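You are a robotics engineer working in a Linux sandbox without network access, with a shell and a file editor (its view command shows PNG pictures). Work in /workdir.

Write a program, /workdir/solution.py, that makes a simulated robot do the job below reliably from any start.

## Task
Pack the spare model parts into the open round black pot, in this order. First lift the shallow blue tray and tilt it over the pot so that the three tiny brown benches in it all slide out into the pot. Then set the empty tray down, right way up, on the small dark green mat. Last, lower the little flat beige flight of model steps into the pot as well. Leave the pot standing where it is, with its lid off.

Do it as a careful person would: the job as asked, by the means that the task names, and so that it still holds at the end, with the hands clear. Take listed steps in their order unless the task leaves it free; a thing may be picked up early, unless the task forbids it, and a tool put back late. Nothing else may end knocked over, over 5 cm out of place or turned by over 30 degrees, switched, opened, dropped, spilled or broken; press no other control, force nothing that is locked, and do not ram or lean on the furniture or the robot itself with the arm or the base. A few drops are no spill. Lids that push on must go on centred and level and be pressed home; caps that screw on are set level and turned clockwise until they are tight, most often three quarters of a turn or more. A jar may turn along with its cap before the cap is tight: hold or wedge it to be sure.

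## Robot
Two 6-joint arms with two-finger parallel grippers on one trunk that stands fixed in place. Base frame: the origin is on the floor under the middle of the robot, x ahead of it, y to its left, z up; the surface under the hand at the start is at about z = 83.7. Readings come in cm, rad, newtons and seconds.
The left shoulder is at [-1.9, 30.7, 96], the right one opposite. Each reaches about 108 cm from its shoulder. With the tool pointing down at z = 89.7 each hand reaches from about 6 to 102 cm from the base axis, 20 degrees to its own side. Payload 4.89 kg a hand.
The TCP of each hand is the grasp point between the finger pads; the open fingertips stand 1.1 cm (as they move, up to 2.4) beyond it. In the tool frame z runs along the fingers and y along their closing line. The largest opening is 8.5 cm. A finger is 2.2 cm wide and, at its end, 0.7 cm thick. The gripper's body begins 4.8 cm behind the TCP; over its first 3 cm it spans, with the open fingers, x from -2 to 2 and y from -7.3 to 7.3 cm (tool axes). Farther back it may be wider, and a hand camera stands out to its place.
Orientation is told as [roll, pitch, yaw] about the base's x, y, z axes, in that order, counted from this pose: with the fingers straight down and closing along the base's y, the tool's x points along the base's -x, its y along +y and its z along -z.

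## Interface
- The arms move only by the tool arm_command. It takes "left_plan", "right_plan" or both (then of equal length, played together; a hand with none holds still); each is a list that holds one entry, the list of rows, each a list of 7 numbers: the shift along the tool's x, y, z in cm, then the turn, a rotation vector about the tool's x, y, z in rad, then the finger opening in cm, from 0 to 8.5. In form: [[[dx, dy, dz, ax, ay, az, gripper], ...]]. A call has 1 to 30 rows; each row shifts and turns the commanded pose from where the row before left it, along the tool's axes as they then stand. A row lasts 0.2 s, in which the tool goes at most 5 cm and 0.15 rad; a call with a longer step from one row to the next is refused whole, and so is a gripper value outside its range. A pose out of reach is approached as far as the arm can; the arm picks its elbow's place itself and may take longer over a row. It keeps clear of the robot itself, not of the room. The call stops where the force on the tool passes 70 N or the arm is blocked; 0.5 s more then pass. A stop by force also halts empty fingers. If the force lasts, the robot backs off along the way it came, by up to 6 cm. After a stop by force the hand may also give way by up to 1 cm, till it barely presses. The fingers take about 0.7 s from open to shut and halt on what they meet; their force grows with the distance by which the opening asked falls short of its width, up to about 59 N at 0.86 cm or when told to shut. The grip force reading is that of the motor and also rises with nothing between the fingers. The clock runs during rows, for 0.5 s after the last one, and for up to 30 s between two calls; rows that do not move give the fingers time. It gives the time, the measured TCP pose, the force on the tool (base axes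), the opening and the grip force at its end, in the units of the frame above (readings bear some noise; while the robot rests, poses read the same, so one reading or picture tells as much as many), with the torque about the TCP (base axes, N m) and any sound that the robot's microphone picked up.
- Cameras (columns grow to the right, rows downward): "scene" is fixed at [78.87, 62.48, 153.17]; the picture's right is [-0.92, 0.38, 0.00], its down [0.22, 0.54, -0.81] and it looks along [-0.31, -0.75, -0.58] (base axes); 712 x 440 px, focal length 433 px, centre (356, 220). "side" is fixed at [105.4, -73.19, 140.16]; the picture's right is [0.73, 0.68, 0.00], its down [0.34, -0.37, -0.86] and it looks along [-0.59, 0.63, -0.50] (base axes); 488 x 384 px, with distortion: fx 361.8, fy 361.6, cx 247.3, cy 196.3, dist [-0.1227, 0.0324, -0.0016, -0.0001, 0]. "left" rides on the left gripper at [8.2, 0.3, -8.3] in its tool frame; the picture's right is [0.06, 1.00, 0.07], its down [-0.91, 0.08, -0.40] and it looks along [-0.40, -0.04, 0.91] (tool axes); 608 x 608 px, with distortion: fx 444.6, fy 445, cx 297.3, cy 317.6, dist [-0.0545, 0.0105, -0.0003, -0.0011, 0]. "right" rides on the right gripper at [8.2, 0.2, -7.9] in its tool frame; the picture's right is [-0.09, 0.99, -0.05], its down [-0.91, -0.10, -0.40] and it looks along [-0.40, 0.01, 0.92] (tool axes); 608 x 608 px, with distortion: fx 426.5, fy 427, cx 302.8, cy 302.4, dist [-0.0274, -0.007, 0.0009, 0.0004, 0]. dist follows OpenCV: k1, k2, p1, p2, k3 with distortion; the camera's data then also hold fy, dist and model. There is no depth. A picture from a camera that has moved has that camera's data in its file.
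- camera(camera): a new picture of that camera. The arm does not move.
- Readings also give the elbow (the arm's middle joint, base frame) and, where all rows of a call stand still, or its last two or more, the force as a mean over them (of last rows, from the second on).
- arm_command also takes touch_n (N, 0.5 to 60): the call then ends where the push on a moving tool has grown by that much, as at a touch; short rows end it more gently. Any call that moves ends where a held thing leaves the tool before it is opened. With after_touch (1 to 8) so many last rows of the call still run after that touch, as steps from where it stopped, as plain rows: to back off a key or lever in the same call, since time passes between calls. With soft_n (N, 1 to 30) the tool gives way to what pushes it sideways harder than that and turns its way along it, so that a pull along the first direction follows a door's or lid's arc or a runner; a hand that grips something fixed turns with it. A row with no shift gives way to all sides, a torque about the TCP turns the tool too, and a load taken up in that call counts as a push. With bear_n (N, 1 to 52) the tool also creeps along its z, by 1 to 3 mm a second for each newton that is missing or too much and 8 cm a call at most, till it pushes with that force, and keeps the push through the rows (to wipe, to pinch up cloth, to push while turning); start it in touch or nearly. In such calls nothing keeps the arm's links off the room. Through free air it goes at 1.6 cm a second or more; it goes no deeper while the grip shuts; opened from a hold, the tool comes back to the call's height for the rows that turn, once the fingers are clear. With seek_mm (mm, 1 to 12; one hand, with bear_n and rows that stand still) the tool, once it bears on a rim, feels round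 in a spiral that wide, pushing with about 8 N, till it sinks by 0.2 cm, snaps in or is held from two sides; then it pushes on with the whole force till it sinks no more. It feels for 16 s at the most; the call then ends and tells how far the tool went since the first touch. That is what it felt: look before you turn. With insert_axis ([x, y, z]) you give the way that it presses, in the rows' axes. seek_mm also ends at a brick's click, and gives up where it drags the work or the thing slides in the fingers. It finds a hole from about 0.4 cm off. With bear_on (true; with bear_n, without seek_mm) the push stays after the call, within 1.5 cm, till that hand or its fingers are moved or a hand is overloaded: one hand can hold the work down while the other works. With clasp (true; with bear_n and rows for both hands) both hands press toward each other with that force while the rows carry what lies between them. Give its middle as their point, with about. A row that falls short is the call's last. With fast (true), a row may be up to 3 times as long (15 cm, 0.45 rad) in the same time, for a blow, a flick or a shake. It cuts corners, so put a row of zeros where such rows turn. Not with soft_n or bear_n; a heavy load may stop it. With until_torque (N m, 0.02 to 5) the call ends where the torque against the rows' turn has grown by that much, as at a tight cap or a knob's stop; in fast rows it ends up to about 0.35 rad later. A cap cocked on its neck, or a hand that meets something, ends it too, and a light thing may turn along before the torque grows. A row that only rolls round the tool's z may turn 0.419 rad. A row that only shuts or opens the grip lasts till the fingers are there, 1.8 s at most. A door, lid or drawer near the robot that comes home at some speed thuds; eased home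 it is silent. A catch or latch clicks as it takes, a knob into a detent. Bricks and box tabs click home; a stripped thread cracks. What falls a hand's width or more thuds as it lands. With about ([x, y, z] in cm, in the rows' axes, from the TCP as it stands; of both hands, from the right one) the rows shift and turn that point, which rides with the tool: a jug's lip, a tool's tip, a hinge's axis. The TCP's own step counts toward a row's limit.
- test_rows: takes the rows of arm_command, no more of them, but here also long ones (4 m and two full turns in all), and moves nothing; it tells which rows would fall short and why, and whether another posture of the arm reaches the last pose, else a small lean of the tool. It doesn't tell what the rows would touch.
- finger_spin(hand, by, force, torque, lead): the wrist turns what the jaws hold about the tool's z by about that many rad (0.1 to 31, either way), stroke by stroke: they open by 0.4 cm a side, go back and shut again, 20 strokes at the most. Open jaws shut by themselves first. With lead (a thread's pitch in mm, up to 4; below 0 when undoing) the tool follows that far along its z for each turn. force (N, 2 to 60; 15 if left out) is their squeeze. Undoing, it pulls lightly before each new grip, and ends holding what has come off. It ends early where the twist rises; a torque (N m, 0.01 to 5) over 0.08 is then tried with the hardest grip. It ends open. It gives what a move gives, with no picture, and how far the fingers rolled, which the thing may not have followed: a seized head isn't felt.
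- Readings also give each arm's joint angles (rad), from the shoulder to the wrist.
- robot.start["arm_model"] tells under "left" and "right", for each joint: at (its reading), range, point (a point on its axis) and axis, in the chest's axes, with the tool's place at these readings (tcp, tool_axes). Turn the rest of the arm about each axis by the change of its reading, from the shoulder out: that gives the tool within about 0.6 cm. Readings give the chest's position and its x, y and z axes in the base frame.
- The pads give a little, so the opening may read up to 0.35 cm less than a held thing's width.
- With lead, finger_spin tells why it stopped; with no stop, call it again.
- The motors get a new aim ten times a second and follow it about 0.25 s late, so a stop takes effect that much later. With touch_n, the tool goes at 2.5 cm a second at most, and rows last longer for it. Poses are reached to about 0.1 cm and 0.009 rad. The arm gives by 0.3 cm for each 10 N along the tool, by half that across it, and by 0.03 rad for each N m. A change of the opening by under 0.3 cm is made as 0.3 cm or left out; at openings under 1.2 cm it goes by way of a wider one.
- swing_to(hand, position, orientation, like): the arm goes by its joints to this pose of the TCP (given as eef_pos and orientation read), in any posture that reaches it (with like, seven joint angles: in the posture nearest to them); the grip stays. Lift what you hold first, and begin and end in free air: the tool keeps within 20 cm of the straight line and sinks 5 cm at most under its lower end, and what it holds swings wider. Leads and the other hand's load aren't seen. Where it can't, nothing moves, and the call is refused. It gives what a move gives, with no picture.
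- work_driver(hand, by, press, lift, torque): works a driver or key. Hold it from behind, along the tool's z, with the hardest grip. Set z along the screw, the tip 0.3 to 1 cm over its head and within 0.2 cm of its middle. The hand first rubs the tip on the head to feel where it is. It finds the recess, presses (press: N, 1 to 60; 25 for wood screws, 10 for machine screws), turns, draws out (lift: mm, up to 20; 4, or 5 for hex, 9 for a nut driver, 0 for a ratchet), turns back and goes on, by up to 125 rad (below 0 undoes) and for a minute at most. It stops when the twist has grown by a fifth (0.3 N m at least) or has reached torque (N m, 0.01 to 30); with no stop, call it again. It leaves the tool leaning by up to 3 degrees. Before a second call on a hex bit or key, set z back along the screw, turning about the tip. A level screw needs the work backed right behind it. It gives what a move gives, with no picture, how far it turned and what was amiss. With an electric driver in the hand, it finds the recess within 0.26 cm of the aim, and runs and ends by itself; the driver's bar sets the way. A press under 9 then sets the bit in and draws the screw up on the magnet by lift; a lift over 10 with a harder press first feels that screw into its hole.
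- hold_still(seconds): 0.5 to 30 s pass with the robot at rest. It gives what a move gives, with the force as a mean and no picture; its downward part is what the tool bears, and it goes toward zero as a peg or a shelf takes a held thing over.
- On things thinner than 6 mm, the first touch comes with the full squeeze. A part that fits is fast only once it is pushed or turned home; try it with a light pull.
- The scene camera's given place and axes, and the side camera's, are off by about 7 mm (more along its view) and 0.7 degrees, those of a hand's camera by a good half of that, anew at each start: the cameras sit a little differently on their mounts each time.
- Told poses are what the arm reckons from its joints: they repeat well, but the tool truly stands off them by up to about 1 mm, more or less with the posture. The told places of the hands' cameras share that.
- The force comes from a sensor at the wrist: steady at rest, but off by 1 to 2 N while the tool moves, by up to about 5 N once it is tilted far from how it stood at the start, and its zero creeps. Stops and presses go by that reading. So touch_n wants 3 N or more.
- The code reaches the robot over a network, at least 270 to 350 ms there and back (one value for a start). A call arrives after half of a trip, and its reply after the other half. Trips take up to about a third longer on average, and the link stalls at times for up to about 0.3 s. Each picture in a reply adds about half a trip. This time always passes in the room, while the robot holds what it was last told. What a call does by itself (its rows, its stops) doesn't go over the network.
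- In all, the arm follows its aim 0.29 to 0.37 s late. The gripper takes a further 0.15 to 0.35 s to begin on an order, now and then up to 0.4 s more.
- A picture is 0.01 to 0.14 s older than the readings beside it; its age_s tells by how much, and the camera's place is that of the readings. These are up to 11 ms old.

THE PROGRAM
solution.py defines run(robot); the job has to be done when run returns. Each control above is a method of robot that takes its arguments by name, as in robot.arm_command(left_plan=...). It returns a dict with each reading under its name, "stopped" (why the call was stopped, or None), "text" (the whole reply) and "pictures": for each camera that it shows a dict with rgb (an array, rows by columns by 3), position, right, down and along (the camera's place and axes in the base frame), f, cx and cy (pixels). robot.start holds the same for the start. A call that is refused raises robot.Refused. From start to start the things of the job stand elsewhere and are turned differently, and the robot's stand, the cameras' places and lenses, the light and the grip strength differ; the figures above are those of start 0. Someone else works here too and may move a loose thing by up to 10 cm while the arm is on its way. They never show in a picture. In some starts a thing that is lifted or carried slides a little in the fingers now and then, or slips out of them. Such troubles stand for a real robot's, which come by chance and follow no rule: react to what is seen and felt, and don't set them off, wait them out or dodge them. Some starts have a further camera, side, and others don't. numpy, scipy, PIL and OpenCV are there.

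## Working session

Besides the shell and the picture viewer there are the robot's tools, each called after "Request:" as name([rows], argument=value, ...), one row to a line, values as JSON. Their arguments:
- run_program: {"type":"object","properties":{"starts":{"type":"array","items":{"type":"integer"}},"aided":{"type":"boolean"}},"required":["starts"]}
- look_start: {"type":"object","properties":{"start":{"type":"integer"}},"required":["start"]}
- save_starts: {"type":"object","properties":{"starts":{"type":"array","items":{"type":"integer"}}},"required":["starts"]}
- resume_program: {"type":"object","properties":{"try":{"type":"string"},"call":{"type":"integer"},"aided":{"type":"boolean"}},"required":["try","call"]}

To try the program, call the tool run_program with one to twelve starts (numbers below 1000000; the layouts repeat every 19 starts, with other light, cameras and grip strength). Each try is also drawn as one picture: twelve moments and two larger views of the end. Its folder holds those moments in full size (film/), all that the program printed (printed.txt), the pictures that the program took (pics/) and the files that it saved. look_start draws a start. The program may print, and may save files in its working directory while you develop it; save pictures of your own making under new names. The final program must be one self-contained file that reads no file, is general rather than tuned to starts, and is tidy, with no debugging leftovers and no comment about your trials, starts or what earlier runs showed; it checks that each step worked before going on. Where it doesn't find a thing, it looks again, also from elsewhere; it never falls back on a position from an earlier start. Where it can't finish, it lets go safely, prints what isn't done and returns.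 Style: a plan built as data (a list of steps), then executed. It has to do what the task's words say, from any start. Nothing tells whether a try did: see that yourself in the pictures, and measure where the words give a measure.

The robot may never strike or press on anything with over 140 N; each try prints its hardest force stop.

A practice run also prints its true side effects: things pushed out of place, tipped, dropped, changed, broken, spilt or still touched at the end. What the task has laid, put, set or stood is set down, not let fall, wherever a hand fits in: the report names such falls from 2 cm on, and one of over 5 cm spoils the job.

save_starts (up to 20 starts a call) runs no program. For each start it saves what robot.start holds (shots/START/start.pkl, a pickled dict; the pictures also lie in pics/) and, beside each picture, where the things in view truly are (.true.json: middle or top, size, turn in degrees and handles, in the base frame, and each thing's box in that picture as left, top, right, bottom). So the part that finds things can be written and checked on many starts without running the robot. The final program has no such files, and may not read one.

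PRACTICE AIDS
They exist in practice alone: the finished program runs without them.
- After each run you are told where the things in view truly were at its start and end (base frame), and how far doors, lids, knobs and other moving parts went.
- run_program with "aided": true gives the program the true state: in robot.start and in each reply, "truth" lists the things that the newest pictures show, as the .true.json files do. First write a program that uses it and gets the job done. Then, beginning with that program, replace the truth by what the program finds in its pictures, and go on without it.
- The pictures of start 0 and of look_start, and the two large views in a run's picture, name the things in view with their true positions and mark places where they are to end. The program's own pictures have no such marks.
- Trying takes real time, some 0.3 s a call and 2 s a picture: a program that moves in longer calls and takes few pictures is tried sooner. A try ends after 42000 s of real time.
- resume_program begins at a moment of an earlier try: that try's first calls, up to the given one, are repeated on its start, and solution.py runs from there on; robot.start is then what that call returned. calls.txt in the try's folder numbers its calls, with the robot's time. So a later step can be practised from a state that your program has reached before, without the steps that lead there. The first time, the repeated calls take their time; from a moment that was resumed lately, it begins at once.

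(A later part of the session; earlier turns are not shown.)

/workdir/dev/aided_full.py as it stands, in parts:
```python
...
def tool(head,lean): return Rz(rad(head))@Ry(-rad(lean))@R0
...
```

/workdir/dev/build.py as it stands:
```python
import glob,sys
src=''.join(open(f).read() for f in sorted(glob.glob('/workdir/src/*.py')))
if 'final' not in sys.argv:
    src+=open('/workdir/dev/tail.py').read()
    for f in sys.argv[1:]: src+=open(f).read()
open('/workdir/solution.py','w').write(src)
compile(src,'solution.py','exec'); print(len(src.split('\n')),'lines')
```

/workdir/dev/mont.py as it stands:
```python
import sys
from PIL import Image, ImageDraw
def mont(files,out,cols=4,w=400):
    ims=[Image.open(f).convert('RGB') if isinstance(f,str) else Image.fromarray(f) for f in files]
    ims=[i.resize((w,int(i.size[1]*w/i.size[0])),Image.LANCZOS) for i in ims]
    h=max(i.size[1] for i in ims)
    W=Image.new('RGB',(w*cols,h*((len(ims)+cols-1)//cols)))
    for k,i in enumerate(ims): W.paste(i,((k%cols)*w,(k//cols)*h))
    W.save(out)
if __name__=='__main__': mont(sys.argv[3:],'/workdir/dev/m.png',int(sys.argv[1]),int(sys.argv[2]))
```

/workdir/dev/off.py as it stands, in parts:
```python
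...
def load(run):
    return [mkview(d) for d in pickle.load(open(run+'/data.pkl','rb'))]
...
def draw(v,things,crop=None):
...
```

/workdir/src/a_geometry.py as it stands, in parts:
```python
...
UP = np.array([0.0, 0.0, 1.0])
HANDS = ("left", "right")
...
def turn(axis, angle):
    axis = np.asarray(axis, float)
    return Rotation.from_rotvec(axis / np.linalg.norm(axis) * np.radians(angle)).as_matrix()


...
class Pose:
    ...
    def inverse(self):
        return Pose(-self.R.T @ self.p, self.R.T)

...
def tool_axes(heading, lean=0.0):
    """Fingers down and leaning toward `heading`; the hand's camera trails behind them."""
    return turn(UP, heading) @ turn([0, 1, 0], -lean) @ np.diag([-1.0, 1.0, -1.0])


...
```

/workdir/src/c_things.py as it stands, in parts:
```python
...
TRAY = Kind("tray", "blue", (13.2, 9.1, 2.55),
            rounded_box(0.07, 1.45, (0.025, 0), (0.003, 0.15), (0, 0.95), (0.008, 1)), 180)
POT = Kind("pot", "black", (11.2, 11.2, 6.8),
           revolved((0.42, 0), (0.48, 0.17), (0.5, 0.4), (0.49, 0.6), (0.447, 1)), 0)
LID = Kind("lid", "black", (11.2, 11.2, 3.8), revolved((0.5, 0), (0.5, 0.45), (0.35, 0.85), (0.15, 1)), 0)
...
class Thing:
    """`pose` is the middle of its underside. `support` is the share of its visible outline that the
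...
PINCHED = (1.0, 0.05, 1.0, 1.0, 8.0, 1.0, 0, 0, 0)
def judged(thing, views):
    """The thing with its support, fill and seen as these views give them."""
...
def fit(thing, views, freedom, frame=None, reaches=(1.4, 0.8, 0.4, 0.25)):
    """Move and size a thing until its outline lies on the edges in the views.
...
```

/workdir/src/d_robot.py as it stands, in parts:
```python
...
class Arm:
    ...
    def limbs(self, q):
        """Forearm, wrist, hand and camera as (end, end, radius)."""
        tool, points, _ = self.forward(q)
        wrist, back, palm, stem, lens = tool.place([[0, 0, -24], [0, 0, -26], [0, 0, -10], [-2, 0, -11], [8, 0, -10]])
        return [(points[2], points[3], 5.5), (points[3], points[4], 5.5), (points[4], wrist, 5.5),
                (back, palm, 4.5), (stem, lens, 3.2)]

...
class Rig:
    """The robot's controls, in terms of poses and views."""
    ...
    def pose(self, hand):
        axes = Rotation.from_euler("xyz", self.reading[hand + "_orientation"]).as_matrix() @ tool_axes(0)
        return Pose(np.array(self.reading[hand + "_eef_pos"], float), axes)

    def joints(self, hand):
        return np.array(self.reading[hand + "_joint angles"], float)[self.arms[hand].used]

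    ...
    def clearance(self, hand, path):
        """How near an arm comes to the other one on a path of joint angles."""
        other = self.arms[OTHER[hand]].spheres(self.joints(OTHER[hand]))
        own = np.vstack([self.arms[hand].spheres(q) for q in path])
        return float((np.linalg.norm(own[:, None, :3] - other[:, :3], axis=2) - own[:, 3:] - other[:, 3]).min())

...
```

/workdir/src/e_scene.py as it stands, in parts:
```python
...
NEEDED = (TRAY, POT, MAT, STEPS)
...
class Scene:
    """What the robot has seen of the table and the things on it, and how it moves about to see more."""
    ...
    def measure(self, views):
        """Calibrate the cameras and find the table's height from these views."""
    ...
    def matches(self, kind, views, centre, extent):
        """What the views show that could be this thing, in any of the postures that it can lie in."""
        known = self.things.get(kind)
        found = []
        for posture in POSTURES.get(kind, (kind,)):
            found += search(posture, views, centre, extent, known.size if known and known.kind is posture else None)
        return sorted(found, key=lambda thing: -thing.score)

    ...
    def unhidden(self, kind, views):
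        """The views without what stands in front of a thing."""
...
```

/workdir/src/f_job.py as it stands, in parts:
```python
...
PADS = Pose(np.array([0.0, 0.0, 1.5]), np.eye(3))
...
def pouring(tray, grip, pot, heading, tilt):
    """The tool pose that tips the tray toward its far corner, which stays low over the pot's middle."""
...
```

Request:
run_program(starts=[0,8])

```text
start 0: the program ran to its end; ended at 176 s after 81 calls; force stops 0; side effects: none; picture: runs/006_start0/film.png
truly, at the start (base frame, cm): parts tray middle [59.6, -10.3, 85.0], turned -96.0 degrees; airbrush cleaning pot middle [57.3, -31.3, 87.1], turned -55.0 degrees; model waiting bench middle [58.2, -10.2, 84.7], turned -96.0 degrees; model waiting bench middle [61.1, -10.5, 84.7], turned -96.0 degrees; model waiting bench middle [59.6, -10.3, 84.7], turned -96.0 degrees; small craft mat middle [80.2, -19.9, 84.0], turned -96.0 degrees; model entrance steps middle [60.0, 21.0, 84.3], turned -137.0 degrees; cleaning pot lid middle [57.8, -53.5, 88.3], turned -96.0 degrees
truly, at the end (base frame, cm): parts tray middle [79.9, -19.8, 85.4], turned -96.0 degrees; airbrush cleaning pot middle [57.3, -31.3, 87.1], turned -55.0 degrees; model waiting bench middle [61.3, -27.9, 84.3], turned -71.0 degrees; model waiting bench middle [58.8, -26.9, 84.3], turned 172.0 degrees; model waiting bench middle [56.2, -28.0, 84.5], turned -83.0 degrees; small craft mat middle [80.2, -19.9, 84.0], turned -96.0 degrees; model entrance steps middle [58.6, -30.5, 85.1], turned 141.0 degrees; cleaning pot lid middle [57.8, -53.5, 88.3], turned -96.0 degrees
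truly, parts that move: clip arm turns from -60 (shut) to 60 (open) degrees: -0 at the start, -0 to -0 on the way, -0 at the end; crocodile clip turns from 0 (shut) to 26 (open) degrees: -0.1 at the start, -0.1 to -0.1 on the way, -0.1 at the end; clip wing nut turns from -180 (shut) to 90 (open) degrees: 0 at the start, 0 to 0 on the way, 0 at the end; magnifier turns from -5 (shut) to 95 (open) degrees: -0.2 at the start, -0.4 to -0.2 on the way, -0.4 at the end; magnifier wing nut turns from -180 (shut) to 90 (open) degrees: 0 at the start, 0 to 0 on the way, 0 at the end; pliers handle turns from 0 (shut) to 50 (open) degrees: 34 at the start, 34 to 34 on the way, 34 at the end; spare clamp pin turns from -50 (shut) to 50 (open) degrees: -0 at the start, -0 to -0 on the way, -0 at the end; spare-clamp wing nut turns from -180 (shut) to 90 (open) degrees: 0 at the start, 0 to 0 on the way, 0 at the end
done

start 8: the program ran to its end; ended at 172 s after 87 calls; force stops 0; side effects: parts tray tipped; parts tray is still touched; picture: runs/006_start8/film.png
truly, at the start (base frame, cm): parts tray middle [55.3, -9.6, 85.2], turned -97.0 degrees; airbrush cleaning pot middle [55.2, -40.5, 87.5], turned 77.0 degrees; model waiting bench middle [53.8, -9.5, 84.9], turned -97.0 degrees; model waiting bench middle [56.8, -9.8, 84.9], turned -97.0 degrees; model waiting bench middle [55.3, -9.6, 84.9], turned -97.0 degrees; small craft mat middle [76.7, -20.0, 84.2], turned -97.0 degrees; model entrance steps middle [70.1, 27.4, 84.5], turned 69.0 degrees; cleaning pot lid middle [52.6, -55.0, 88.7], turned -97.0 degrees
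truly, at the end (base frame, cm): parts tray middle [48.9, -49.5, 120.4], turned -160.0 degrees; airbrush cleaning pot middle [55.2, -40.5, 87.5], turned 77.0 degrees; model waiting bench middle [52.3, -42.5, 84.6], turned 120.0 degrees; model waiting bench middle [54.0, -39.8, 84.9], turned 41.0 degrees; model waiting bench middle [51.1, -37.1, 84.6], turned -140.0 degrees; small craft mat middle [76.7, -20.0, 84.2], turned -97.0 degrees; model entrance steps middle [70.1, 27.4, 84.5], turned 69.0 degrees; cleaning pot lid middle [52.6, -55.0, 88.7], turned -97.0 degrees
truly, parts that move: clip arm turns from -60 (shut) to 60 (open) degrees: -0 at the start, -0 to -0 on the way, -0 at the end; crocodile clip turns from 0 (shut) to 26 (open) degrees: -0 at the start, -0 to -0 on the way, -0 at the end; clip wing nut turns from -180 (shut) to 90 (open) degrees: 0 at the start, 0 to 0 on the way, 0 at the end; magnifier turns from -5 (shut) to 95 (open) degrees: -0.2 at the start, -0.2 to -0.2 on the way, -0.2 at the end; magnifier wing nut turns from -180 (shut) to 90 (open) degrees: 0 at the start, 0 to 0 on the way, 0 at the end; pliers handle turns from 0 (shut) to 50 (open) degrees: 34 at the start, 34 to 34 on the way, 34 at the end; spare clamp pin turns from -50 (shut) to 50 (open) degrees: -0 at the start, -0 to -0 on the way, -0 at the end; spare-clamp wing nut turns from -180 (shut) to 90 (open) degrees: 0 at the start, 0 to 0 on the way, 0 at the end
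pour the benches into the pot: the left hand fell short of its goal
pour the benches into the pot: the left hand fell short of its goal
pour the benches into the pot: the left hand fell short of its goal
pour the benches into the pot: the left hand fell short of its goal
pour the benches into the pot: the left hand cannot get there
not done: pour the benches into the pot; set the tray on the mat; lift the steps; lower the steps into the pot; check the result and draw back
```

```bash
cd /workdir && grep -v " pic " runs/006_start8/log.txt | cut -c1-230 | sed -n '10,75p'
```

```text
 table 83.97
  tray p[55.26 -9.67 85.28] yaw 83.2 tilt 0.0 size[14.12  9.74  2.63] sup 1.00 fill 0.92 seen 6.04
  pot p[ 53.14 -40.09  87.54] yaw 0.0 tilt 0.0 size[11.8  11.8   7.13] sup 0.90 fill 0.85 seen 4.26
  mat p[ 76.35 -20.02  84.15] yaw 83.1 tilt 0.0 size[24.84 11.65  0.37] sup 0.93 fill 0.89 seen 6.95
  steps p[70.17 27.34 84.56] yaw -110.8 tilt 0.0 size[7.54 4.34 1.18] sup 0.88 fill 0.99 seen 4.96
  lid p[ 53.63 -55.13  85.78] yaw 0.0 tilt 0.0 size[11.82 11.82  3.62] sup 0.81 fill 0.97 seen 1.51
== lift the tray
   [13] t29 right 22 [ 49.46 -25.76 118.42] [  0. -21.  70.] F [-1.8 -0.4 -0.9] gap 8.5  
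 update True tray p[55.25 -9.71 85.28] yaw 83.4 tilt 0.0 size[14.12  9.74  2.63] sup 1.00 fill 0.94 seen 1.00
   [15] t33 left 14 [ 55.97  -9.23 100.93] [ 0.  1. -0.] F [-0.7 -0.4  0. ] gap 8.5  
 update True tray p[55.27 -9.64 85.28] yaw 83.2 tilt 0.0 size[14.12  9.74  2.63] sup 1.00 fill 0.92 seen 1.00
   [17] t38 left 12 [54.31 -2.54 90.38] [ -0. -46.  -7.] F [-0.4 -1.6 -0.9] gap 2.03  
 update True tray p[55.24 -9.67 85.28] yaw 83.4 tilt 0.0 size[14.12  9.74  2.63] sup 0.96 fill 0.92 seen 1.50
   [20] t44 left 19 [54.23 -2.57 86.77] [ -0. -46.  -7.] F [-0.4 -1.4  0.3] gap 2.03  the row's line, as far along as the tool got 
   [21] t45 left 1 [54.24 -2.56 86.87] [ -0. -46.  -7.] F [-0.1 -0.9 -0.9] gap 2.03  
   [22] t47 left 2 [54.24 -2.57 86.87] [ -0. -46.  -6.] F [-0.3 -1.2 -1.1] gap 0.31  
   [23] t49 left 7 [54.28 -2.56 96.99] [ -0. -46.  -6.] F [-0.5 -1.2 -2.2] gap 0.31  
 held moved [ 0.07 -0.   -0.02] 0.3deg tray p[55.35 -9.66 95.39] yaw 83.7 tilt 0.2 size[14.12  9.74  2.63] sup 0.98 fill 0.98 seen 1.26
== pour the benches into the pot
   [26] t54 right 14 [ 47.2  -56.19 121.96] [  0. -21.  70.] F [ 0.1 -0.2 -0.1] gap 8.5  
 held moved [-0.02 -0.08  0.01] 0.2deg tray p[55.32 -9.74 95.39] yaw 83.9 tilt 0.3 size[14.12  9.74  2.63] sup 0.97 fill 0.99 seen 1.22
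 update True pot p[ 53.14 -40.13  87.54] yaw 0.0 tilt 0.0 size[11.8  11.8   7.13] sup 0.94 fill 0.97 seen 1.00
   [29] t58 left 14 [ 58.58 -25.07  97.  ] [  0. -46. -46.] F [ 0.6 -1.3 -1.2] gap 0.31  
 held moved [ 0.13  0.02 -0.03] 0.3deg tray p[ 55.   -31.27  95.35] yaw 44.9 tilt 0.4 size[14.12  9.74  2.63] sup 0.89 fill 0.99 seen 1.13
 update True pot p[ 53.14 -40.13  87.54] yaw 0.0 tilt 0.0 size[11.8  11.8   7.13] sup 0.87 fill 0.96 seen 1.00
   [32] t61 left 2 [ 58.48 -25.09  95.27] [  0. -46. -45.] F [ 0.1 -0.9 -1.6] gap 0.31  
   [33] t68 left 30 [ 60.76 -39.58 106.03] [  51.   -3. -133.] F [ 0.6 -1.7 -2.1] gap 0.31  
   [34] t70 left 5 [ 57.76 -41.63 106.48] [  56.    9. -142.] F [ 1.1 -1.1 -1.4] gap 0.31  
 held moved [ 0.02 -0.04  0.2 ] 0.7deg tray p[ 57.45 -39.69  99.61] yaw -64.6 tilt 74.4 size[14.12  9.74  2.63] sup 0.96 fill 0.96 seen 1.11
 update True pot p[ 53.13 -40.12  87.54] yaw 0.0 tilt 0.0 size[11.8  11.8   7.13] sup 0.96 fill 0.97 seen 0.81
   [37] t72 left 1 [ 57.69 -41.66 106.3 ] [  56.   10. -142.] F [ 0.9 -1.6 -1.2] gap 0.31  
   [38] t78 left 22 [ 44.72 -44.34 101.66] [  81.   59. -142.] F [ 1.9 -2.3 -2. ] gap 0.31  
   [39] t79 left 3 [ 44.72 -44.34 101.67] [  81.   59. -142.] F [ 2.  -2.1 -1.8] gap 0.31  
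   [40] t80 left 30 [ 44.73 -44.34 101.67] [  81.   59. -142.] F [ 1.8 -2.2 -1.7] gap 0.31  
   [41] t82 left 6 [ 47.74 -39.96 104.58] [  81.   33. -145.] F [ 1.4 -2.4 -1. ] gap 0.31  
PRINT pour the benches into the pot: the left hand fell short of its goal
   [42] t89 left 30 [ 47.78 -39.92 110.97] [ -1. -46. -50.] F [ 0.1 -1.  -1.3] gap 0.31  
   [43] t90 left 1 [ 47.78 -39.93 110.97] [ -1. -46. -50.] F [ 0.6 -1.1 -1.5] gap 0.31  
== pour the benches into the pot
 held moved [-0.04 -0.09 -0.04] 0.7deg tray p[ 43.75 -45.74 109.37] yaw 40.0 tilt 0.7 size[14.12  9.74  2.63] sup 0.91 fill 0.98 seen 1.27
 update True pot p[ 53.15 -40.11  87.54] yaw 0.0 tilt 0.0 size[11.8  11.8   7.13] sup 0.90 fill 0.97 seen 1.00
   [46] t95 left 14 [ 58.36 -25.06  97.09] [  0. -46. -45.] F [ 0.2 -2.  -0.8] gap 0.31  
 held moved [-0.03 -0.11  0.03] 0.2deg tray p[ 54.86 -31.33  95.48] yaw 45.5 tilt 0.2 size[14.12  9.74  2.63] sup 0.93 fill 1.00 seen 1.12
 update True pot p[ 53.14 -40.12  87.54] yaw 0.0 tilt 0.0 size[11.8  11.8   7.13] sup 0.85 fill 0.96 seen 1.00
   [49] t98 left 2 [ 58.47 -25.03  95.32] [  0. -46. -45.] F [ 0.2 -1.1 -1.1] gap 0.31  
   [50] t105 left 30 [ 60.8  -39.53 106.05] [  52.   -3. -133.] F [ 1.8 -0.9 -1.7] gap 0.31  
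   [51] t107 left 5 [ 57.74 -41.53 106.49] [  57.    9. -142.] F [ 1.2 -1.4 -1.3] gap 0.31  
 held moved [ 0.04 -0.01  0.18] 0.5deg tray p[ 57.48 -39.62  99.58] yaw -64.8 tilt 74.8 size[14.12  9.74  2.63] sup 0.96 fill 0.97 seen 1.11
 update True pot p[ 53.12 -40.12  87.54] yaw 0.0 tilt 0.0 size[11.8  11.8   7.13] sup 0.95 fill 0.97 seen 0.82
   [54] t109 left 1 [ 57.7  -41.68 106.39] [  56.   10. -142.] F [ 1.1 -1.4 -1.8] gap 0.31  
   [55] t114 left 22 [ 44.67 -44.28 101.61] [  81.   59. -143.] F [ 1.3 -2.3 -1.7] gap 0.31  
   [56] t116 left 8 [ 44.67 -44.28 101.63] [  81.   59. -143.] F [ 1.2 -2.3 -1.6] gap 0.31  
   [57] t117 left 3 [ 44.67 -44.28 101.62] [  81.   59. -143.] F [ 1.5 -2.3 -1.7] gap 0.31  
   [58] t118 left 30 [ 44.67 -44.28 101.63] [  81.   59. -143.] F [ 1.2 -2.3 -1.6] gap 0.31  
   [59] t121 left 6 [ 47.69 -39.93 104.53] [  81.   33. -145.] F [ 1.1 -2.1 -2. ] gap 0.31  
PRINT pour the benches into the pot: the left hand fell short of its goal
   [60] t128 left 30 [ 47.7  -39.96 110.94] [ -1. -46. -50.] F [ 0.8 -1.1 -1.4] gap 0.31  
   [61] t129 left 1 [ 47.7  -39.96 110.93] [ -0. -46. -50.] F [ 0.8 -0.9 -1.3] gap 0.31  
== pour the benches into the pot
 held moved [-0.07 -0.07 -0.04] 0.6deg tray p[ 43.66 -45.79 109.32] yaw 40.0 tilt 0.5 size[14.12  9.74  2.63] sup 0.92 fill 0.98 seen 1.27
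 update True pot p[ 53.15 -40.11  87.54] yaw 0.0 tilt 0.0 size[11.8  11.8   7.13] sup 0.87 fill 0.97 seen 1.00
   [64] t134 left 14 [ 58.6  -25.1   97.13] [  0. -46. -45.] F [ 0.2 -1.3 -1.2] gap 0.31  
 held moved [-0.   -0.12 -0.01] 0.5deg tray p[ 55.04 -31.35  95.48] yaw 45.0 tilt 0.3 size[14.12  9.74  2.63] sup 0.93 fill 1.00 seen 1.13
 update True pot p[ 53.14 -40.13  87.54] yaw 0.0 tilt 0.0 size[11.8  11.8   7.13] sup 0.89 fill 0.96 seen 1.00
   [67] t136 left 2 [ 58.41 -25.05  95.3 ] [  0. -47. -45.] F [ 0.9 -1.5 -1.2] gap 0.31  
   [68] t143 left 30 [ 60.79 -39.55 106.08] [  51.   -3. -133.] F [ 0.8 -1.3 -1.7] gap 0.31  
```

View /workdir/runs/006_start8/film.png

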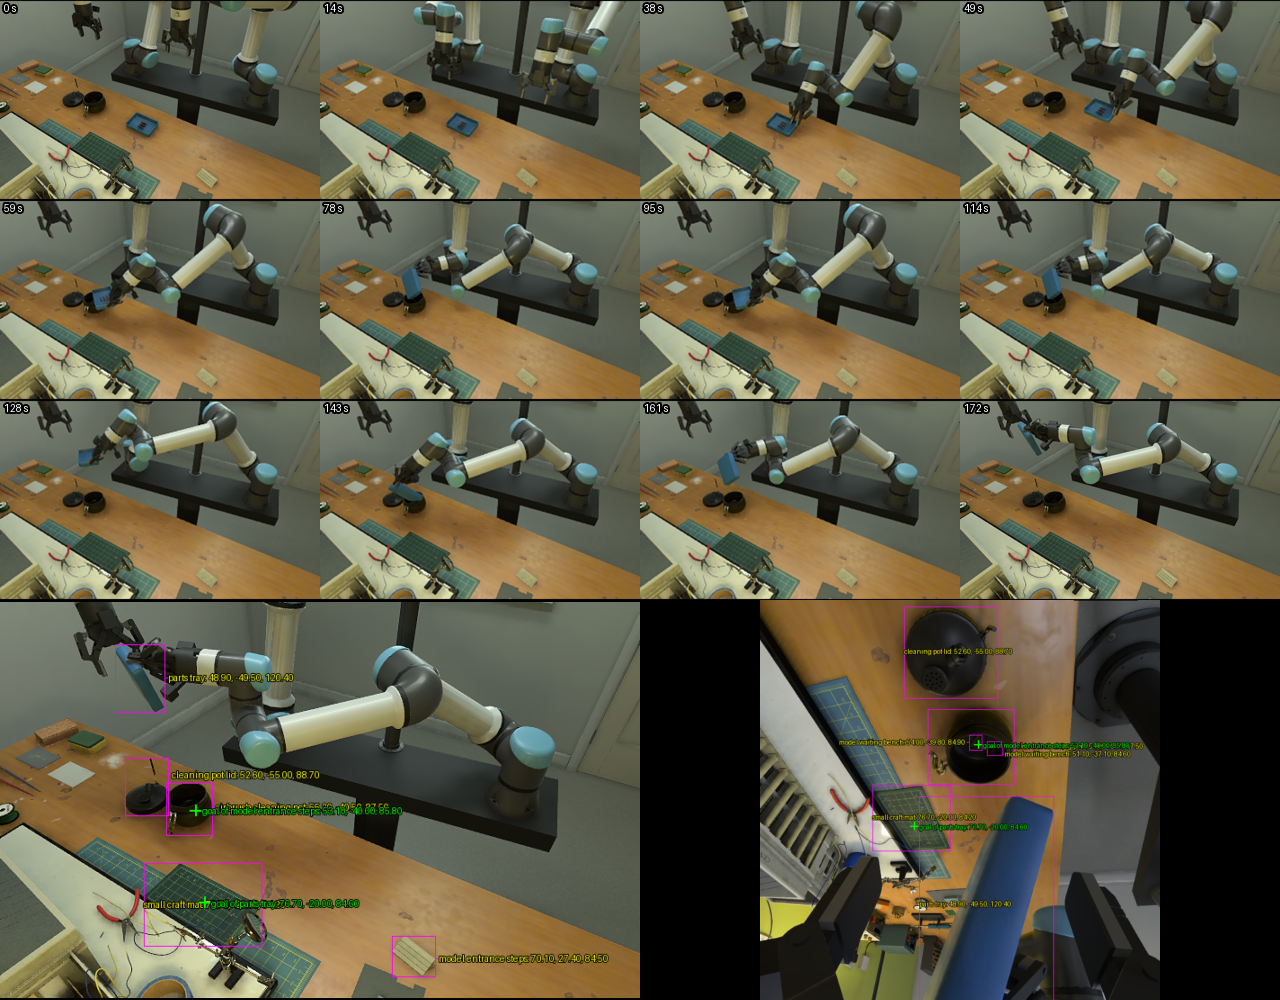

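```bash
cd /workdir && python3 - <<'EOF'
import pickle,numpy as np
np.set_printoptions(precision=3,suppress=True,linewidth=200)
C=pickle.load(open('runs/006_start8/calls.pkl','rb'))
for i in (38,39,40,41,56): print(i,C[i][2]['left_joint angles'])
print(C[40][2]['text']); print(np.array(C[40][1]['left_plan'][0])[:4]); print(C[40][2].keys())
print(np.array(C[38][1]['left_plan'][0])[-4:])
C=pickle.load(open('runs/006_start0/calls.pkl','rb'))
for i in range(32,42): print(i,C[i][2].get('left_joint angles'))
EOF
grep -v " pic " runs/006_start0/log.txt | cut -c1-200 | sed -n '30,100p'
```

```text
38 [1.084, 1.101, 0.0, 1.056, 3.646, 1.873, -2.588]
39 [1.084, 1.1, 0.0, 1.056, 3.646, 1.873, -2.588]
40 [1.084, 1.1, 0.0, 1.058, 3.646, 1.873, -2.588]
41 [0.981, 0.942, 0.0, 1.257, 3.634, 1.674, -2.133]
56 [1.082, 1.096, 0.0, 1.065, 3.644, 1.864, -2.587]
t: 80.2
left_eef_pos: [44.73, -44.34, 101.67]
left_orientation: [1.417, 1.037, -2.485]
left_wrist_force: [1.8, -2.2, -1.7]
left_torque: [0.0, -0.08, 0.04]
left_finger_gap: 0.31
left_grasp_force: 24.4
left_joint angles: [1.084, 1.1, 0.0, 1.058, 3.646, 1.873, -2.588]
left_elbow: [23.08, 8.2, 115.29]
left hand out of reach, approached as far as the arm can: row 1 (row 1: the arm would meet the other arm; short by 0.8 cm and 0.052 rad)
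right_eef_pos: [47.21, -56.18, 121.96]
right_orientation: [0.0, -0.361, 1.217]
right_wrist_force: [-0.1, -0.3, 0.0]
right_torque: [0.05, 0.0, 0.0]
right_finger_gap: 8.5
right_grasp_force: 0.0
right_joint angles: [-0.834, -0.141, 0.0, 1.501, 1.185, 1.251, -2.079]
right_elbow: [2.51, -37.09, 138.09]
left joints allow a turn about the tool's z of: [0.349, -5.585]
chest position: [0.0, -0.01, 95.99]
chest axes: [[1.0, 0.0, 0.0], [0.0, 1.0, 0.0], [0.0, 0.0, 1.0]]
[[ 0.183  0.403 -0.69  -0.03   0.041  0.022  0.   ]
 [ 0.593 -0.015  0.644  0.03  -0.051 -0.029  0.   ]
 [ 0.625  0.021  0.613  0.03  -0.051 -0.029  0.   ]
 [ 0.598 -0.012  0.67   0.033 -0.049 -0.03   0.   ]]
dict_keys(['stopped', 'text', 't', 'left_eef_pos', 'left_orientation', 'left_wrist_force', 'left_torque', 'left_finger_gap', 'left_grasp_force', 'left_joint angles', 'left_elbow', 'left hand out of reach, approached as far as the arm can', 'right_eef_pos', 'right_orientation', 'right_wrist_force', 'right_torque', 'right_finger_gap', 'right_grasp_force', 'right_joint angles', 'right_elbow', "left joints allow a turn about the tool's z of", 'chest position', 'chest axes', 'pictures'])
[[-0.413 -0.01  -0.433 -0.022  0.032  0.02   0.   ]
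 [-0.436 -0.038 -0.386 -0.02   0.034  0.019  0.   ]
 [-0.423 -0.022 -0.401 -0.02   0.034  0.019  0.   ]
 [-0.409 -0.006 -0.416 -0.02   0.034  0.019  0.   ]]
32 [0.613, 0.635, 0.0, 1.66, 3.098, 1.527, -0.037]
33 [0.737, 0.792, 0.0, 1.14, 2.831, 1.614, -1.478]
34 [0.785, 0.805, 0.0, 1.173, 2.967, 1.66, -1.712]
35 None
36 None
37 [0.785, 0.81, 0.0, 1.169, 2.962, 1.658, -1.709]
38 [0.974, 1.047, 0.0, 1.269, 3.861, 1.876, -2.613]
39 [0.972, 1.047, 0.0, 1.269, 3.861, 1.874, -2.611]
40 [0.616, 0.672, 0.0, 1.377, 2.74, 1.531, -0.496]
41 [0.616, 0.616, 0.0, 1.632, 3.049, 1.522, -0.038]
 held moved [-0.01 -0.1   0.  ] 0.1deg tray p[ 59.44 -10.65  94.8 ] yaw 83.9 tilt 0.7 size[13.39  9.32  2.53] sup 0.99 fill 0.99 seen 1.02
 update True pot p[ 58.85 -30.18  87.01] yaw 0.0 tilt 0.0 size[11.28 11.28  6.73] sup 0.93 fill 0.98 seen 1.00
   [29] t57 left 10 [ 62.68 -15.26  96.42] [  1. -47. -39.] F [0.1 0.  0.2] gap 0.32  
 held moved [ 0.14 -0.01 -0.02] 0.7deg tray p[ 59.94 -21.66  94.71] yaw 51.1 tilt 0.8 size[13.39  9.32  2.53] sup 0.99 fill 0.99 seen 1.04
 update True pot p[ 58.85 -30.2   87.01] yaw 0.0 tilt 0.0 size[11.28 11.28  6.73] sup 0.88 fill 0.97 seen 1.00
   [32] t60 left 2 [ 62.29 -15.16  94.56] [ -0. -46. -38.] F [ 0.2 -0.4  0.8] gap 0.32  
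   [33] t66 left 30 [ 65.94 -28.95 104.83] [  52.   -3. -127.] F [ 0.   0.  -0.2] gap 0.32  
   [34] t69 left 5 [ 63.28 -31.19 105.13] [  56.   10. -135.] F [ 0.8  0.  -0.4] gap 0.32  
 held moved [-0.05  0.08  0.55] 0.4deg tray p[ 62.86 -29.21  98.78] yaw -60.0 tilt 75.5 size[13.39  9.32  2.53] sup 0.71 fill 0.96 seen 0.84
 update True pot p[ 58.84 -30.19  87.01] yaw 0.0 tilt 0.0 size[11.28 11.28  6.73] sup 0.93 fill 0.98 seen 0.83
   [37] t71 left 1 [ 63.36 -31.22 104.63] [  56.    9. -135.] F [ 0.1 -0.4 -0.1] gap 0.32  
   [38] t76 left 21 [ 50.95 -35.01  99.99] [  87.   60. -131.] F [ 1.2 -0.4  0. ] gap 0.32  
   [39] t78 left 3 [ 50.97 -35.01  99.97] [  87.   60. -131.] F [ 1.4 -0.3  0.1] gap 0.32  
   [40] t85 left 30 [ 66.54 -18.48  98.96] [ 20. -35. -71.] F [ 0.1 -0.2  0.1] gap 0.32  
   [41] t87 left 6 [ 62.36 -15.83  96.38] [ -1. -46. -39.] F [ 0.8 -0.4  0.3] gap 0.32  
   [42] t90 right 10 [ 58.23 -22.73 125.3 ] [ 0.  3. 30.] F [ 0.  -0.7 -0.2] gap 8.52  
 held moved [-0.01 -0.39 -0.16] 0.5deg tray p[ 59.6  -22.09  94.72] yaw 51.3 tilt 0.4 size[13.39  9.32  2.53] sup 0.97 fill 1.00 seen 1.03
 benches_in False
== set the tray on the mat
   [45] t94 left 10 [ 71.63 -13.09  96.32] [ -1. -46.  -6.] F [-0.1  0.3  0. ] gap 0.32  
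   [46] t97 right 10 [ 73.99 -36.43 116.76] [  0. -23.  70.] F [0.5 0.9 0.9] gap 8.52  
 held moved [ 0.14 -0.03 -0.04] 0.4deg tray p[ 72.87 -19.89  94.66] yaw 84.0 tilt 0.4 size[13.39  9.32  2.53] sup 1.00 fill 0.98 seen 1.06
 update True mat p[ 79.96 -19.97  83.82] yaw 83.8 tilt 0.0 size[23.63 11.12  0.34] sup 0.83 fill 0.98 seen 1.59
   [49] t101 left 10 [ 78.83 -13.08  89.6 ] [  0. -46.  -6.] F [ 0.4  0.4 -0.4] gap 0.32  
   [50] t105 left 18 [ 78.69 -13.24  87.09] [  0. -46.  -6.] F [0.2 0.1 1. ] gap 0.32  the row's line, as far along as the tool got 
   [51] t107 left 2 [ 78.69 -13.24  87.09] [  0. -46.  -6.] F [-0.1  0.2  0.1] gap 1.68  
   [52] t110 left 11 [ 72.75 -12.62 100.7 ] [  0. -46.  -6.] F [0.  0.5 1. ] gap 1.68  
   [54] t114 left 10 [ 69.25 -11.59 110.  ] [  0. -23. -40.] F [-0.1  0.   0.3] gap 8.52  
 update True tray p[ 79.87 -19.98  85.31] yaw 83.9 tilt 0.0 size[13.39  9.32  2.53] sup 0.93 fill 0.98 seen 2.00
 benches_in False
== lift the steps
   [56] t119 left 14 [61.12 20.63 99.82] [-0.  1.  0.] F [-0.1  0.   0.7] gap 8.52  
 update True steps p[59.98 20.92 84.3 ] yaw 42.9 tilt 0.0 size[7.12 4.06 1.3 ] sup 1.00 fill 1.00 seen 1.00
   [58] t124 left 13 [61.75 22.53 88.16] [ 0.  0. 43.] F [-0.3 -0.3  0.2] gap 5.44  
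 update True steps p[60.03 20.95 84.3 ] yaw 42.8 tilt 0.0 size[7.12 4.06 1.3 ] sup 1.00 fill 0.98 seen 1.65
   [61] t128 left 14 [61.84 22.58 85.72] [-0. -0. 43.] F [0.1 0.2 1.2] gap 5.44  the row's line, as far along as the tool got 
 update True steps p[60.04 20.93 84.3 ] yaw 42.8 tilt 0.0 size[7.12 4.06 1.3 ] sup 0.99 fill 0.98 seen 0.73
   [63] t130 left 1 [61.82 22.59 85.93] [-0. -0. 43.] F [-0.4  0.2  0.8] gap 5.44  
   [64] t132 left 2 [61.82 22.59 85.97] [-0. -0. 43.] F [-0.4  1.   0.4] gap 4.12  
   [65] t133 left 3 [61.86 22.57 88.99] [-0. -0. 43.] F [-0.8  0.1 -0.5] gap 4.12  
 held moved [ 0.01 -0.06  0.05] 1.6deg steps p[60.07 20.86 87.37] yaw 42.7 tilt 1.6 size[7.12 4.06 1.3 ] sup 1.00 fill 0.96 seen 0.64
== lower the steps into the pot
   [67] t137 right 10 [ 53.09 -46.63 122.05] [ -0. -23.  70.] F [0.8 0.6 0.4] gap 8.52  
 update True pot p[ 58.84 -30.22  87.01] yaw 0.0 tilt 0.0 size[11.28 11.28  6.73] sup 0.95 fill 0.98 seen 1.00
   [69] t143 left 25 [ 59.59 -10.41  95.83] [  0.  -0. -44.] F [-0.1  0.7  0.2] gap 4.12  
   [70] t147 left 15 [ 59.4  -30.9   98.18] [ -0. -29. -46.] F [-0.4 -0.1  0. ] gap 4.12  
 held moved [ 0.01 -0.05 -0.02] 2.4deg steps p[ 58.42 -29.98  95.55] yaw -45.6 tilt 28.2 size[7.12 4.06 1.3 ] sup 1.00 fill 0.98 seen 0.81
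 update True pot p[ 58.83 -30.27  87.01] yaw 0.0 tilt 0.0 size[11.28 11.28  6.73] sup 0.75 fill 0.94 seen 1.51
   [73] t150 left 2 [ 59.5  -30.96  96.47] [  0. -27. -46.] F [0.1 0.  0.2] gap 4.12  
   [74] t155 left 24 [ 59.53 -30.93  89.54] [  0. -27. -46.] F [-0.1  0.5  1.6] gap 4.12  the row's line, as far along as the tool got 
   [75] t157 left 4 [ 59.53 -30.93  89.54] [  0. -27. -46.] F [0.  0.7 1. ] gap 4.6  
   [76] t160 left 9 [ 59.53 -30.93  94.48] [  0. -27. -46.] F [-0.4  0.2  0. ] gap 4.6  
   [77] t162 left 4 [ 59.55 -30.93 100.6 ] [  0. -27. -46.] F [0.2 0.4 0.7] gap 4.6  
== check the result and draw back
   [78] t168 left 26 [ 40.23  42.   119.78] [-0.  0. -0.] F [-0.2  0.7 -0.3] gap 4.6  
 rest left
   [79] t172 right 14 [ 59.52 -30.49 107.82] [-0.  3.  0.] F [ 0.9 -0.2 -0.1] gap 8.52  
   [81] t176 right 10 [ 39.92 -41.94 119.48] [ 0. -0. -0.] F [ 1.3 -0.1 -0.2] gap 8.52  
 rest right
PRINT done
cpu 8.169881464
```

```bash
cd /workdir/dev && cat > rp.py <<'EOF'
from off import *
class Fake:
    """Replays a recorded run: Rig at call n, views of pictures."""
    def __init__(s,run):
        s.run=run; s.C=pickle.load(open(run+'/calls.pkl','rb')); s.start=s.reply(0); s.rig=Rig(s)
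    def reply(s,n):
        o=dict(s.C[n][2]); o['pictures']={k:dict(p,rgb=cv2.imread('%s/pics/%03d_%s.png'%(s.run,n,k))[...,::-1]) for k,p in o['pictures'].items()}; return o
    def at(s,n):
        while s.C[n][0]=='camera': n-=1
        s.rig.reading=s.C[n][2]; return s.rig
    def view(s,n):
        s.at(n); (k,p),=s.reply(n)['pictures'].items(); v=s.rig.view(k,p); v.tag=str(n); return v
    def survey(s):
        s.scene=Scene(s.at(0)); V=s.rig.first_views+[s.view(n) for n in range(1,13) if s.C[n][0]=='camera']
        for v in V[:2]: v.tag='0'
        s.scene.measure(V); s.V=V
        for kind in (*NEEDED,LID):
            F=s.scene.matches(kind,V,np.array([66,0,s.scene.table]),(40,72))
            if F: s.scene.things[kind]=F[0]
        return s.scene
EOF
python3 - <<'EOF'
from rp import *
f=Fake('/workdir/runs/006_start8')
for n,c in enumerate(f.C):
    if c[0]=='arm' and n>30:
        r=f.at(n); print(n,r.pose('left').p,r.pose('right').p,'%.1f'%r.clearance('left',[r.joints('left')]),[l[50:] for l in c[2]['text'].split('\n') if 'reach' in l])
r=f.at(38)
for h in HANDS:
    print(r.pose(h).R)
    for l in r.arms[h].limbs(r.joints(h)): print(h,*l)
EOF
```

```text
32 [ 58.48 -25.09  95.27] [ 47.21 -56.18 121.95] 33.0 []
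33 [ 60.76 -39.58 106.03] [ 47.21 -56.18 121.96] 17.1 []
34 [ 57.76 -41.63 106.48] [ 47.21 -56.17 121.96] 13.6 []
37 [ 57.69 -41.66 106.3 ] [ 47.21 -56.17 121.96] 13.4 []
38 [ 44.72 -44.34 101.66] [ 47.2  -56.18 121.96] 14.4 ['rm can: row 22 (row 22: the arm would meet the other arm; short by 0.6 cm and 0.052 rad)']
39 [ 44.72 -44.34 101.67] [ 47.21 -56.18 121.96] 14.4 []
40 [ 44.73 -44.34 101.67] [ 47.21 -56.18 121.96] 14.5 ['rm can: row 1 (row 1: the arm would meet the other arm; short by 0.8 cm and 0.052 rad)']
41 [ 47.74 -39.96 104.58] [ 47.23 -56.16 121.96] 13.9 []
42 [ 47.78 -39.92 110.97] [ 47.2  -56.17 121.97] 10.1 []
43 [ 47.78 -39.93 110.97] [ 47.21 -56.17 121.96] 10.1 []
46 [ 58.36 -25.06  97.09] [ 47.22 -56.17 121.96] 31.8 []
49 [ 58.47 -25.03  95.32] [ 47.2  -56.17 121.96] 32.9 []
50 [ 60.8  -39.53 106.05] [ 47.21 -56.18 121.96] 17.3 []
51 [ 57.74 -41.53 106.49] [ 47.21 -56.18 121.96] 13.5 []
54 [ 57.7  -41.68 106.39] [ 47.21 -56.17 121.96] 13.4 []
55 [ 44.67 -44.28 101.61] [ 47.21 -56.17 121.96] 14.5 ['rm can: row 22 (row 22: the arm would meet the other arm; short by 0.6 cm and 0.035 rad)']
56 [ 44.67 -44.28 101.63] [ 47.21 -56.17 121.96] 14.5 ['rm can: row 1 (row 1: the arm would meet the other arm; short by 1.4 cm and 0.052 rad)']
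57 [ 44.67 -44.28 101.62] [ 47.21 -56.17 121.96] 14.5 []
58 [ 44.67 -44.28 101.63] [ 47.21 -56.17 121.96] 14.5 ['rm can: row 1 (row 1: the arm would meet the other arm; short by 0.8 cm and 0.052 rad)']
59 [ 47.69 -39.93 104.53] [ 47.21 -56.18 121.96] 13.9 []
60 [ 47.7  -39.96 110.94] [ 47.2  -56.18 121.96] 10.1 []
61 [ 47.7  -39.96 110.93] [ 47.21 -56.17 121.96] 10.1 []
64 [ 58.6  -25.1   97.13] [ 47.21 -56.17 121.96] 31.8 []
67 [ 58.41 -25.05  95.3 ] [ 47.2  -56.17 121.96] 33.0 []
68 [ 60.79 -39.55 106.08] [ 47.21 -56.17 121.96] 17.1 []
69 [ 57.78 -41.59 106.52] [ 47.21 -56.17 121.96] 13.5 []
72 [ 57.71 -41.63 106.27] [ 47.21 -56.17 121.96] 13.5 []
73 [ 44.62 -44.26 101.67] [ 47.21 -56.18 121.96] 14.5 ['rm can: row 22 (row 22: the arm would meet the other arm; short by 0.6 cm and 0.052 rad)']
74 [ 44.54 -44.27 111.01] [ 47.21 -56.17 121.96] 6.7 ['rm can: row 7 (row 7: the arm would meet the other arm; short by 0.0 cm and 0.087 rad)']
75 [ 44.54 -44.27 111.01] [ 47.21 -56.17 121.96] 6.7 ['rm can: row 1 (row 1: the arm would meet the other arm; short by 0.0 cm and 0.087 rad)']
78 [ 44.54 -44.27 111.01] [ 47.21 -56.17 121.96] 6.7 ['rm can: row 2 (row 2: the arm would meet the other arm; short by 0.0 cm and 0.087 rad)']
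79 [ 44.54 -44.27 111.01] [ 47.21 -56.17 121.96] 6.7 ['rm can: row 1 (row 1: the arm would meet the other arm; short by 0.0 cm and 0.087 rad)']
80 [ 44.53 -44.28 110.87] [ 47.21 -56.18 121.96] 6.8 ['rm can: row 2 (row 2: the arm would meet the other arm; short by 0.0 cm and 0.087 rad)']
81 [ 44.53 -44.28 110.88] [ 47.21 -56.17 121.96] 6.8 ['rm can: row 1 (row 1: the arm would meet the other arm; short by 0.0 cm and 0.087 rad)']
84 [ 44.55 -44.27 110.99] [ 47.21 -56.18 121.96] 6.7 ['rm can: row 2 (row 2: the arm would meet the other arm; short by 0.0 cm and 0.087 rad)']
85 [ 44.55 -44.27 110.98] [ 47.21 -56.17 121.96] 6.7 ['rm can: row 1 (row 1: the arm would meet the other arm; short by 0.0 cm and 0.087 rad)']
86 [ 44.55 -44.27 110.98] [ 47.21 -56.17 121.96] 6.7 ['rm can: row 2 (row 2: the arm would meet the other arm; short by 0.9 cm and 0.087 rad)']
87 [ 50.85 -46.17 126.62] [ 47.21 -56.18 121.96] 4.1 []
[[ 0.4  -0.58  0.71]
 [ 0.31 -0.64 -0.7 ]
 [ 0.86  0.5  -0.08]]
left [ 23.11   8.17 115.24] [ 38.39 -20.69  93.55] 5.5
left [ 38.39 -20.69  93.55] [ 27.17 -26.63  93.55] 5.5
left [ 27.17 -26.63  93.55] [ 27.69 -27.49 103.51] 5.5
left [ 26.27 -26.09 103.67] [ 37.6  -37.31 102.42] 4.5
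left [ 36.09 -37.23 100.78] [ 40.83 -34.82 109.31] 3.2
[[-0.32 -0.94  0.12]
 [-0.88  0.35  0.33]
 [-0.35 -0.   -0.94]]
right [  2.5  -37.12 138.07] [ 28.27 -65.5  146.27] 5.5
right [ 28.27 -65.5  146.27] [ 37.68 -56.97 146.27] 5.5
right [ 37.68 -56.97 146.27] [ 44.31 -64.19 144.34] 5.5
right [ 44.07 -64.86 146.21] [ 46.02 -59.52 131.25] 4.5
right [ 46.55 -58.1  132.9 ] [ 43.43 -66.54 128.41] 3.2
```

```bash
cd /workdir && cat > dev/x.py <<'EOF'

def run(robot):
    old = dict(robot.start)
    class R: pass
    def pose(): 
        return Pose(np.array(old['left_eef_pos']), Rotation.from_euler("xyz", old["left_orientation"]).as_matrix() @ tool_axes(0))
    tray = Thing(TRAY, Pose(np.array([55, -31.27, 95.35-1.31]), turn(UP, 44.9)), np.array([14.12, 9.74, 2.63]))
    pot = Thing(POT, Pose(np.array([53.14, -40.13, 83.97]), np.eye(3)), np.array([11.8, 11.8, 7.13]))
    grip = pose().inverse() @ tray.pose
    print('arm_model' in old)
    for off in (15, 0, -15):
        poses = [pouring(tray, grip, pot, -60 + off, t) for t in np.arange(0, 128, 7.5)]
        ch = [a.inverse() @ b for a, b in zip([pose(), *poses], poses)]
        rows = [[*map(float, c.p), *map(float, Rotation.from_matrix(c.R).as_rotvec()), 0] for c in ch]
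        o = robot.test_rows(left_plan=[rows]); print(off, o)
EOF
python3 dev/build.py dev/x.py
```

```text
1452 lines
```

Request:
resume_program(try="006_start8", call=29)

```text
start 8: the program ran to its end; ended at 60 s after 3 calls; force stops 0; side effects: parts tray is still touched; picture: runs/007_start8/film.png
truly, at the start (base frame, cm): parts tray middle [55.3, -9.6, 85.2], turned -97.0 degrees; airbrush cleaning pot middle [55.2, -40.5, 87.5], turned 77.0 degrees; model waiting bench middle [53.8, -9.5, 84.9], turned -97.0 degrees; model waiting bench middle [56.8, -9.8, 84.9], turned -97.0 degrees; model waiting bench middle [55.3, -9.6, 84.9], turned -97.0 degrees; small craft mat middle [76.7, -20.0, 84.2], turned -97.0 degrees; model entrance steps middle [70.1, 27.4, 84.5], turned 69.0 degrees; cleaning pot lid middle [52.6, -55.0, 88.7], turned -97.0 degrees
truly, at the end (base frame, cm): parts tray middle [55.0, -31.2, 95.3], turned -135.0 degrees; airbrush cleaning pot middle [55.2, -40.5, 87.5], turned 77.0 degrees; model waiting bench middle [53.9, -30.1, 95.0], turned -135.0 degrees; model waiting bench middle [56.1, -32.2, 95.0], turned -135.0 degrees; model waiting bench middle [55.0, -31.2, 95.0], turned -135.0 degrees; small craft mat middle [76.7, -20.0, 84.2], turned -97.0 degrees; model entrance steps middle [70.1, 27.4, 84.5], turned 69.0 degrees; pliers handle middle [85.3, -31.1, 86.9], turned to 34.0 degrees (shut 0.0, open 50.0); yellow strip lead middle [88.8, -24.7, 92.6]; blue strip lead middle [87.6, -17.6, 88.8]; magnifier middle [80.4, -3.5, 89.8], turned to -0.2 degrees (shut -5.0, open 95.0); cleaning pot lid middle [52.6, -55.0, 88.7], turned -97.0 degrees; long-nose pliers middle [89.0, -32.2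, 86.9], turned 56.0 degrees; clip wing nut middle [88.1, -9.6, 94.1], turned to 0.0 degrees (shut -180.0, open 90.0); clip arm middle [89.8, -10.9, 96.9], turned to -0.0 degrees (shut -60.0, open 60.0); magnifier wing nut middle [86.4, -4.6, 93.1], turned to 0.0 degrees (shut -180.0, open 90.0)
truly, parts that move: clip arm turns from -60 (shut) to 60 (open) degrees: -0 at the start, -0 to -0 on the way, -0 at the end; crocodile clip turns from 0 (shut) to 26 (open) degrees: -0 at the start, -0 to -0 on the way, -0 at the end; clip wing nut turns from -180 (shut) to 90 (open) degrees: 0 at the start, 0 to 0 on the way, 0 at the end; magnifier turns from -5 (shut) to 95 (open) degrees: -0.2 at the start, -0.2 to -0.2 on the way, -0.2 at the end; magnifier wing nut turns from -180 (shut) to 90 (open) degrees: 0 at the start, 0 to 0 on the way, 0 at the end; pliers handle turns from 0 (shut) to 50 (open) degrees: 34 at the start, 34 to 34 on the way, 34 at the end; spare clamp pin turns from -50 (shut) to 50 (open) degrees: -0 at the start, -0 to -0 on the way, -0 at the end; spare-clamp wing nut turns from -180 (shut) to 90 (open) degrees: 0 at the start, 0 to 0 on the way, 0 at the end
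True
15 {'stopped': None, 'text': 'left hand would fall short: row 18 (row 18: the arm would meet the other arm; short by 1.0 cm and 0.07 rad; no clear posture reaches the last pose from here; it does with the tool turned by [-0.175, -0.175, -0.07] rad about the base axes)', 'left hand would fall short': 'row 18 (row 18: the arm would meet the other arm; short by 1.0 cm and 0.07 rad; no clear posture reaches the last pose from here; it does with the tool turned by [-0.175, -0.175, -0.07] rad about the base axes)', 'pictures': {}}
0 {'stopped': None, 'text': 'every row is in reach', 'every row is in reach': '', 'pictures': {}}
-15 {'stopped': None, 'text': 'every row is in reach', 'every row is in reach': '', 'pictures': {}}
```

```bash
cd /workdir/dev && python3 - <<'EOF'
from rp import *
f=Fake('/workdir/runs/006_start0'); sc=f.survey()
tray=sc.things[TRAY]; grip=f.at(22).pose('left').inverse()@tray.pose
ims=[]
for ns in ((35,36),(43,44),(47,48)):
    vs=[f.view(n) for n in ns]; tool=f.rig.pose('left')
    sc.things[TRAY]=t0=replace(tray,pose=tool@grip,held=True); vs=sc.unhidden(TRAY,vs); t=fit(t0,vs,PINCHED,tool@PADS); print(t.middle-t0.middle,t.support,judged(t0,vs).support)
    ims+=[draw(v,[t]) for v in vs]
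for n in (53,55,62,66,71,72,80): ims.append(draw(f.view(n),[]))
for i,im in enumerate(ims): cv2.imwrite('/tmp/q%02d.png'%i,im[...,::-1])
EOF
cd ..; python3 dev/mont.py 5 380 /tmp/q*.png; rm /tmp/q*.png
```

```text
[ WARN:0@0.319] global loadsave.cpp:275 findDecoder imread_('/workdir/runs/006_start0/pics/005_left.png'): can't open/read file: check file path/integrity
Traceback (most recent call last):
  File "<stdin>", line 2, in <module>
  File "/workdir/dev/rp.py", line 14, in survey
    s.scene=Scene(s.at(0)); V=s.rig.first_views+[s.view(n) for n in range(1,13) if s.C[n][0]=='camera']
                                                 ~~~~~~^^^
  File "/workdir/dev/rp.py", line 12, in view
    s.at(n); (k,p),=s.reply(n)['pictures'].items(); v=s.rig.view(k,p); v.tag=str(n); return v
                    ~~~~~~~^^^
  File "/workdir/dev/rp.py", line 7, in reply
    o=dict(s.C[n][2]); o['pictures']={k:dict(p,rgb=cv2.imread('%s/pics/%03d_%s.png'%(s.run,n,k))[...,::-1]) for k,p in o['pictures'].items()}; return o
                                                   ~~~~~~~~~~~~~~~~~~~~~~~~~~~~~~~~~~~~~~~~~~~~~^^^^^^^^^^
TypeError: 'NoneType' object is not subscriptable
Traceback (most recent call last):
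  File "/workdir/dev/mont.py", line 10, in <module>
    if __name__=='__main__': mont(sys.argv[3:],'/workdir/dev/m.png',int(sys.argv[1]),int(sys.argv[2]))
                             ~~~~^^^^^^^^^^^^^^^^^^^^^^^^^^^^^^^^^^^^^^^^^^^^^^^^^^^^^^^^^^^^^^^^^^^^^
  File "/workdir/dev/mont.py", line 4, in mont
    ims=[Image.open(f).convert('RGB') if isinstance(f,str) else Image.fromarray(f) for f in files]
         ~~~~~~~~~~^^^
FileNotFoundError: [Errno 2] No such file or directory: '/tmp/q*.png'
rm: cannot remove '/tmp/q*.png': No such file or directory
```

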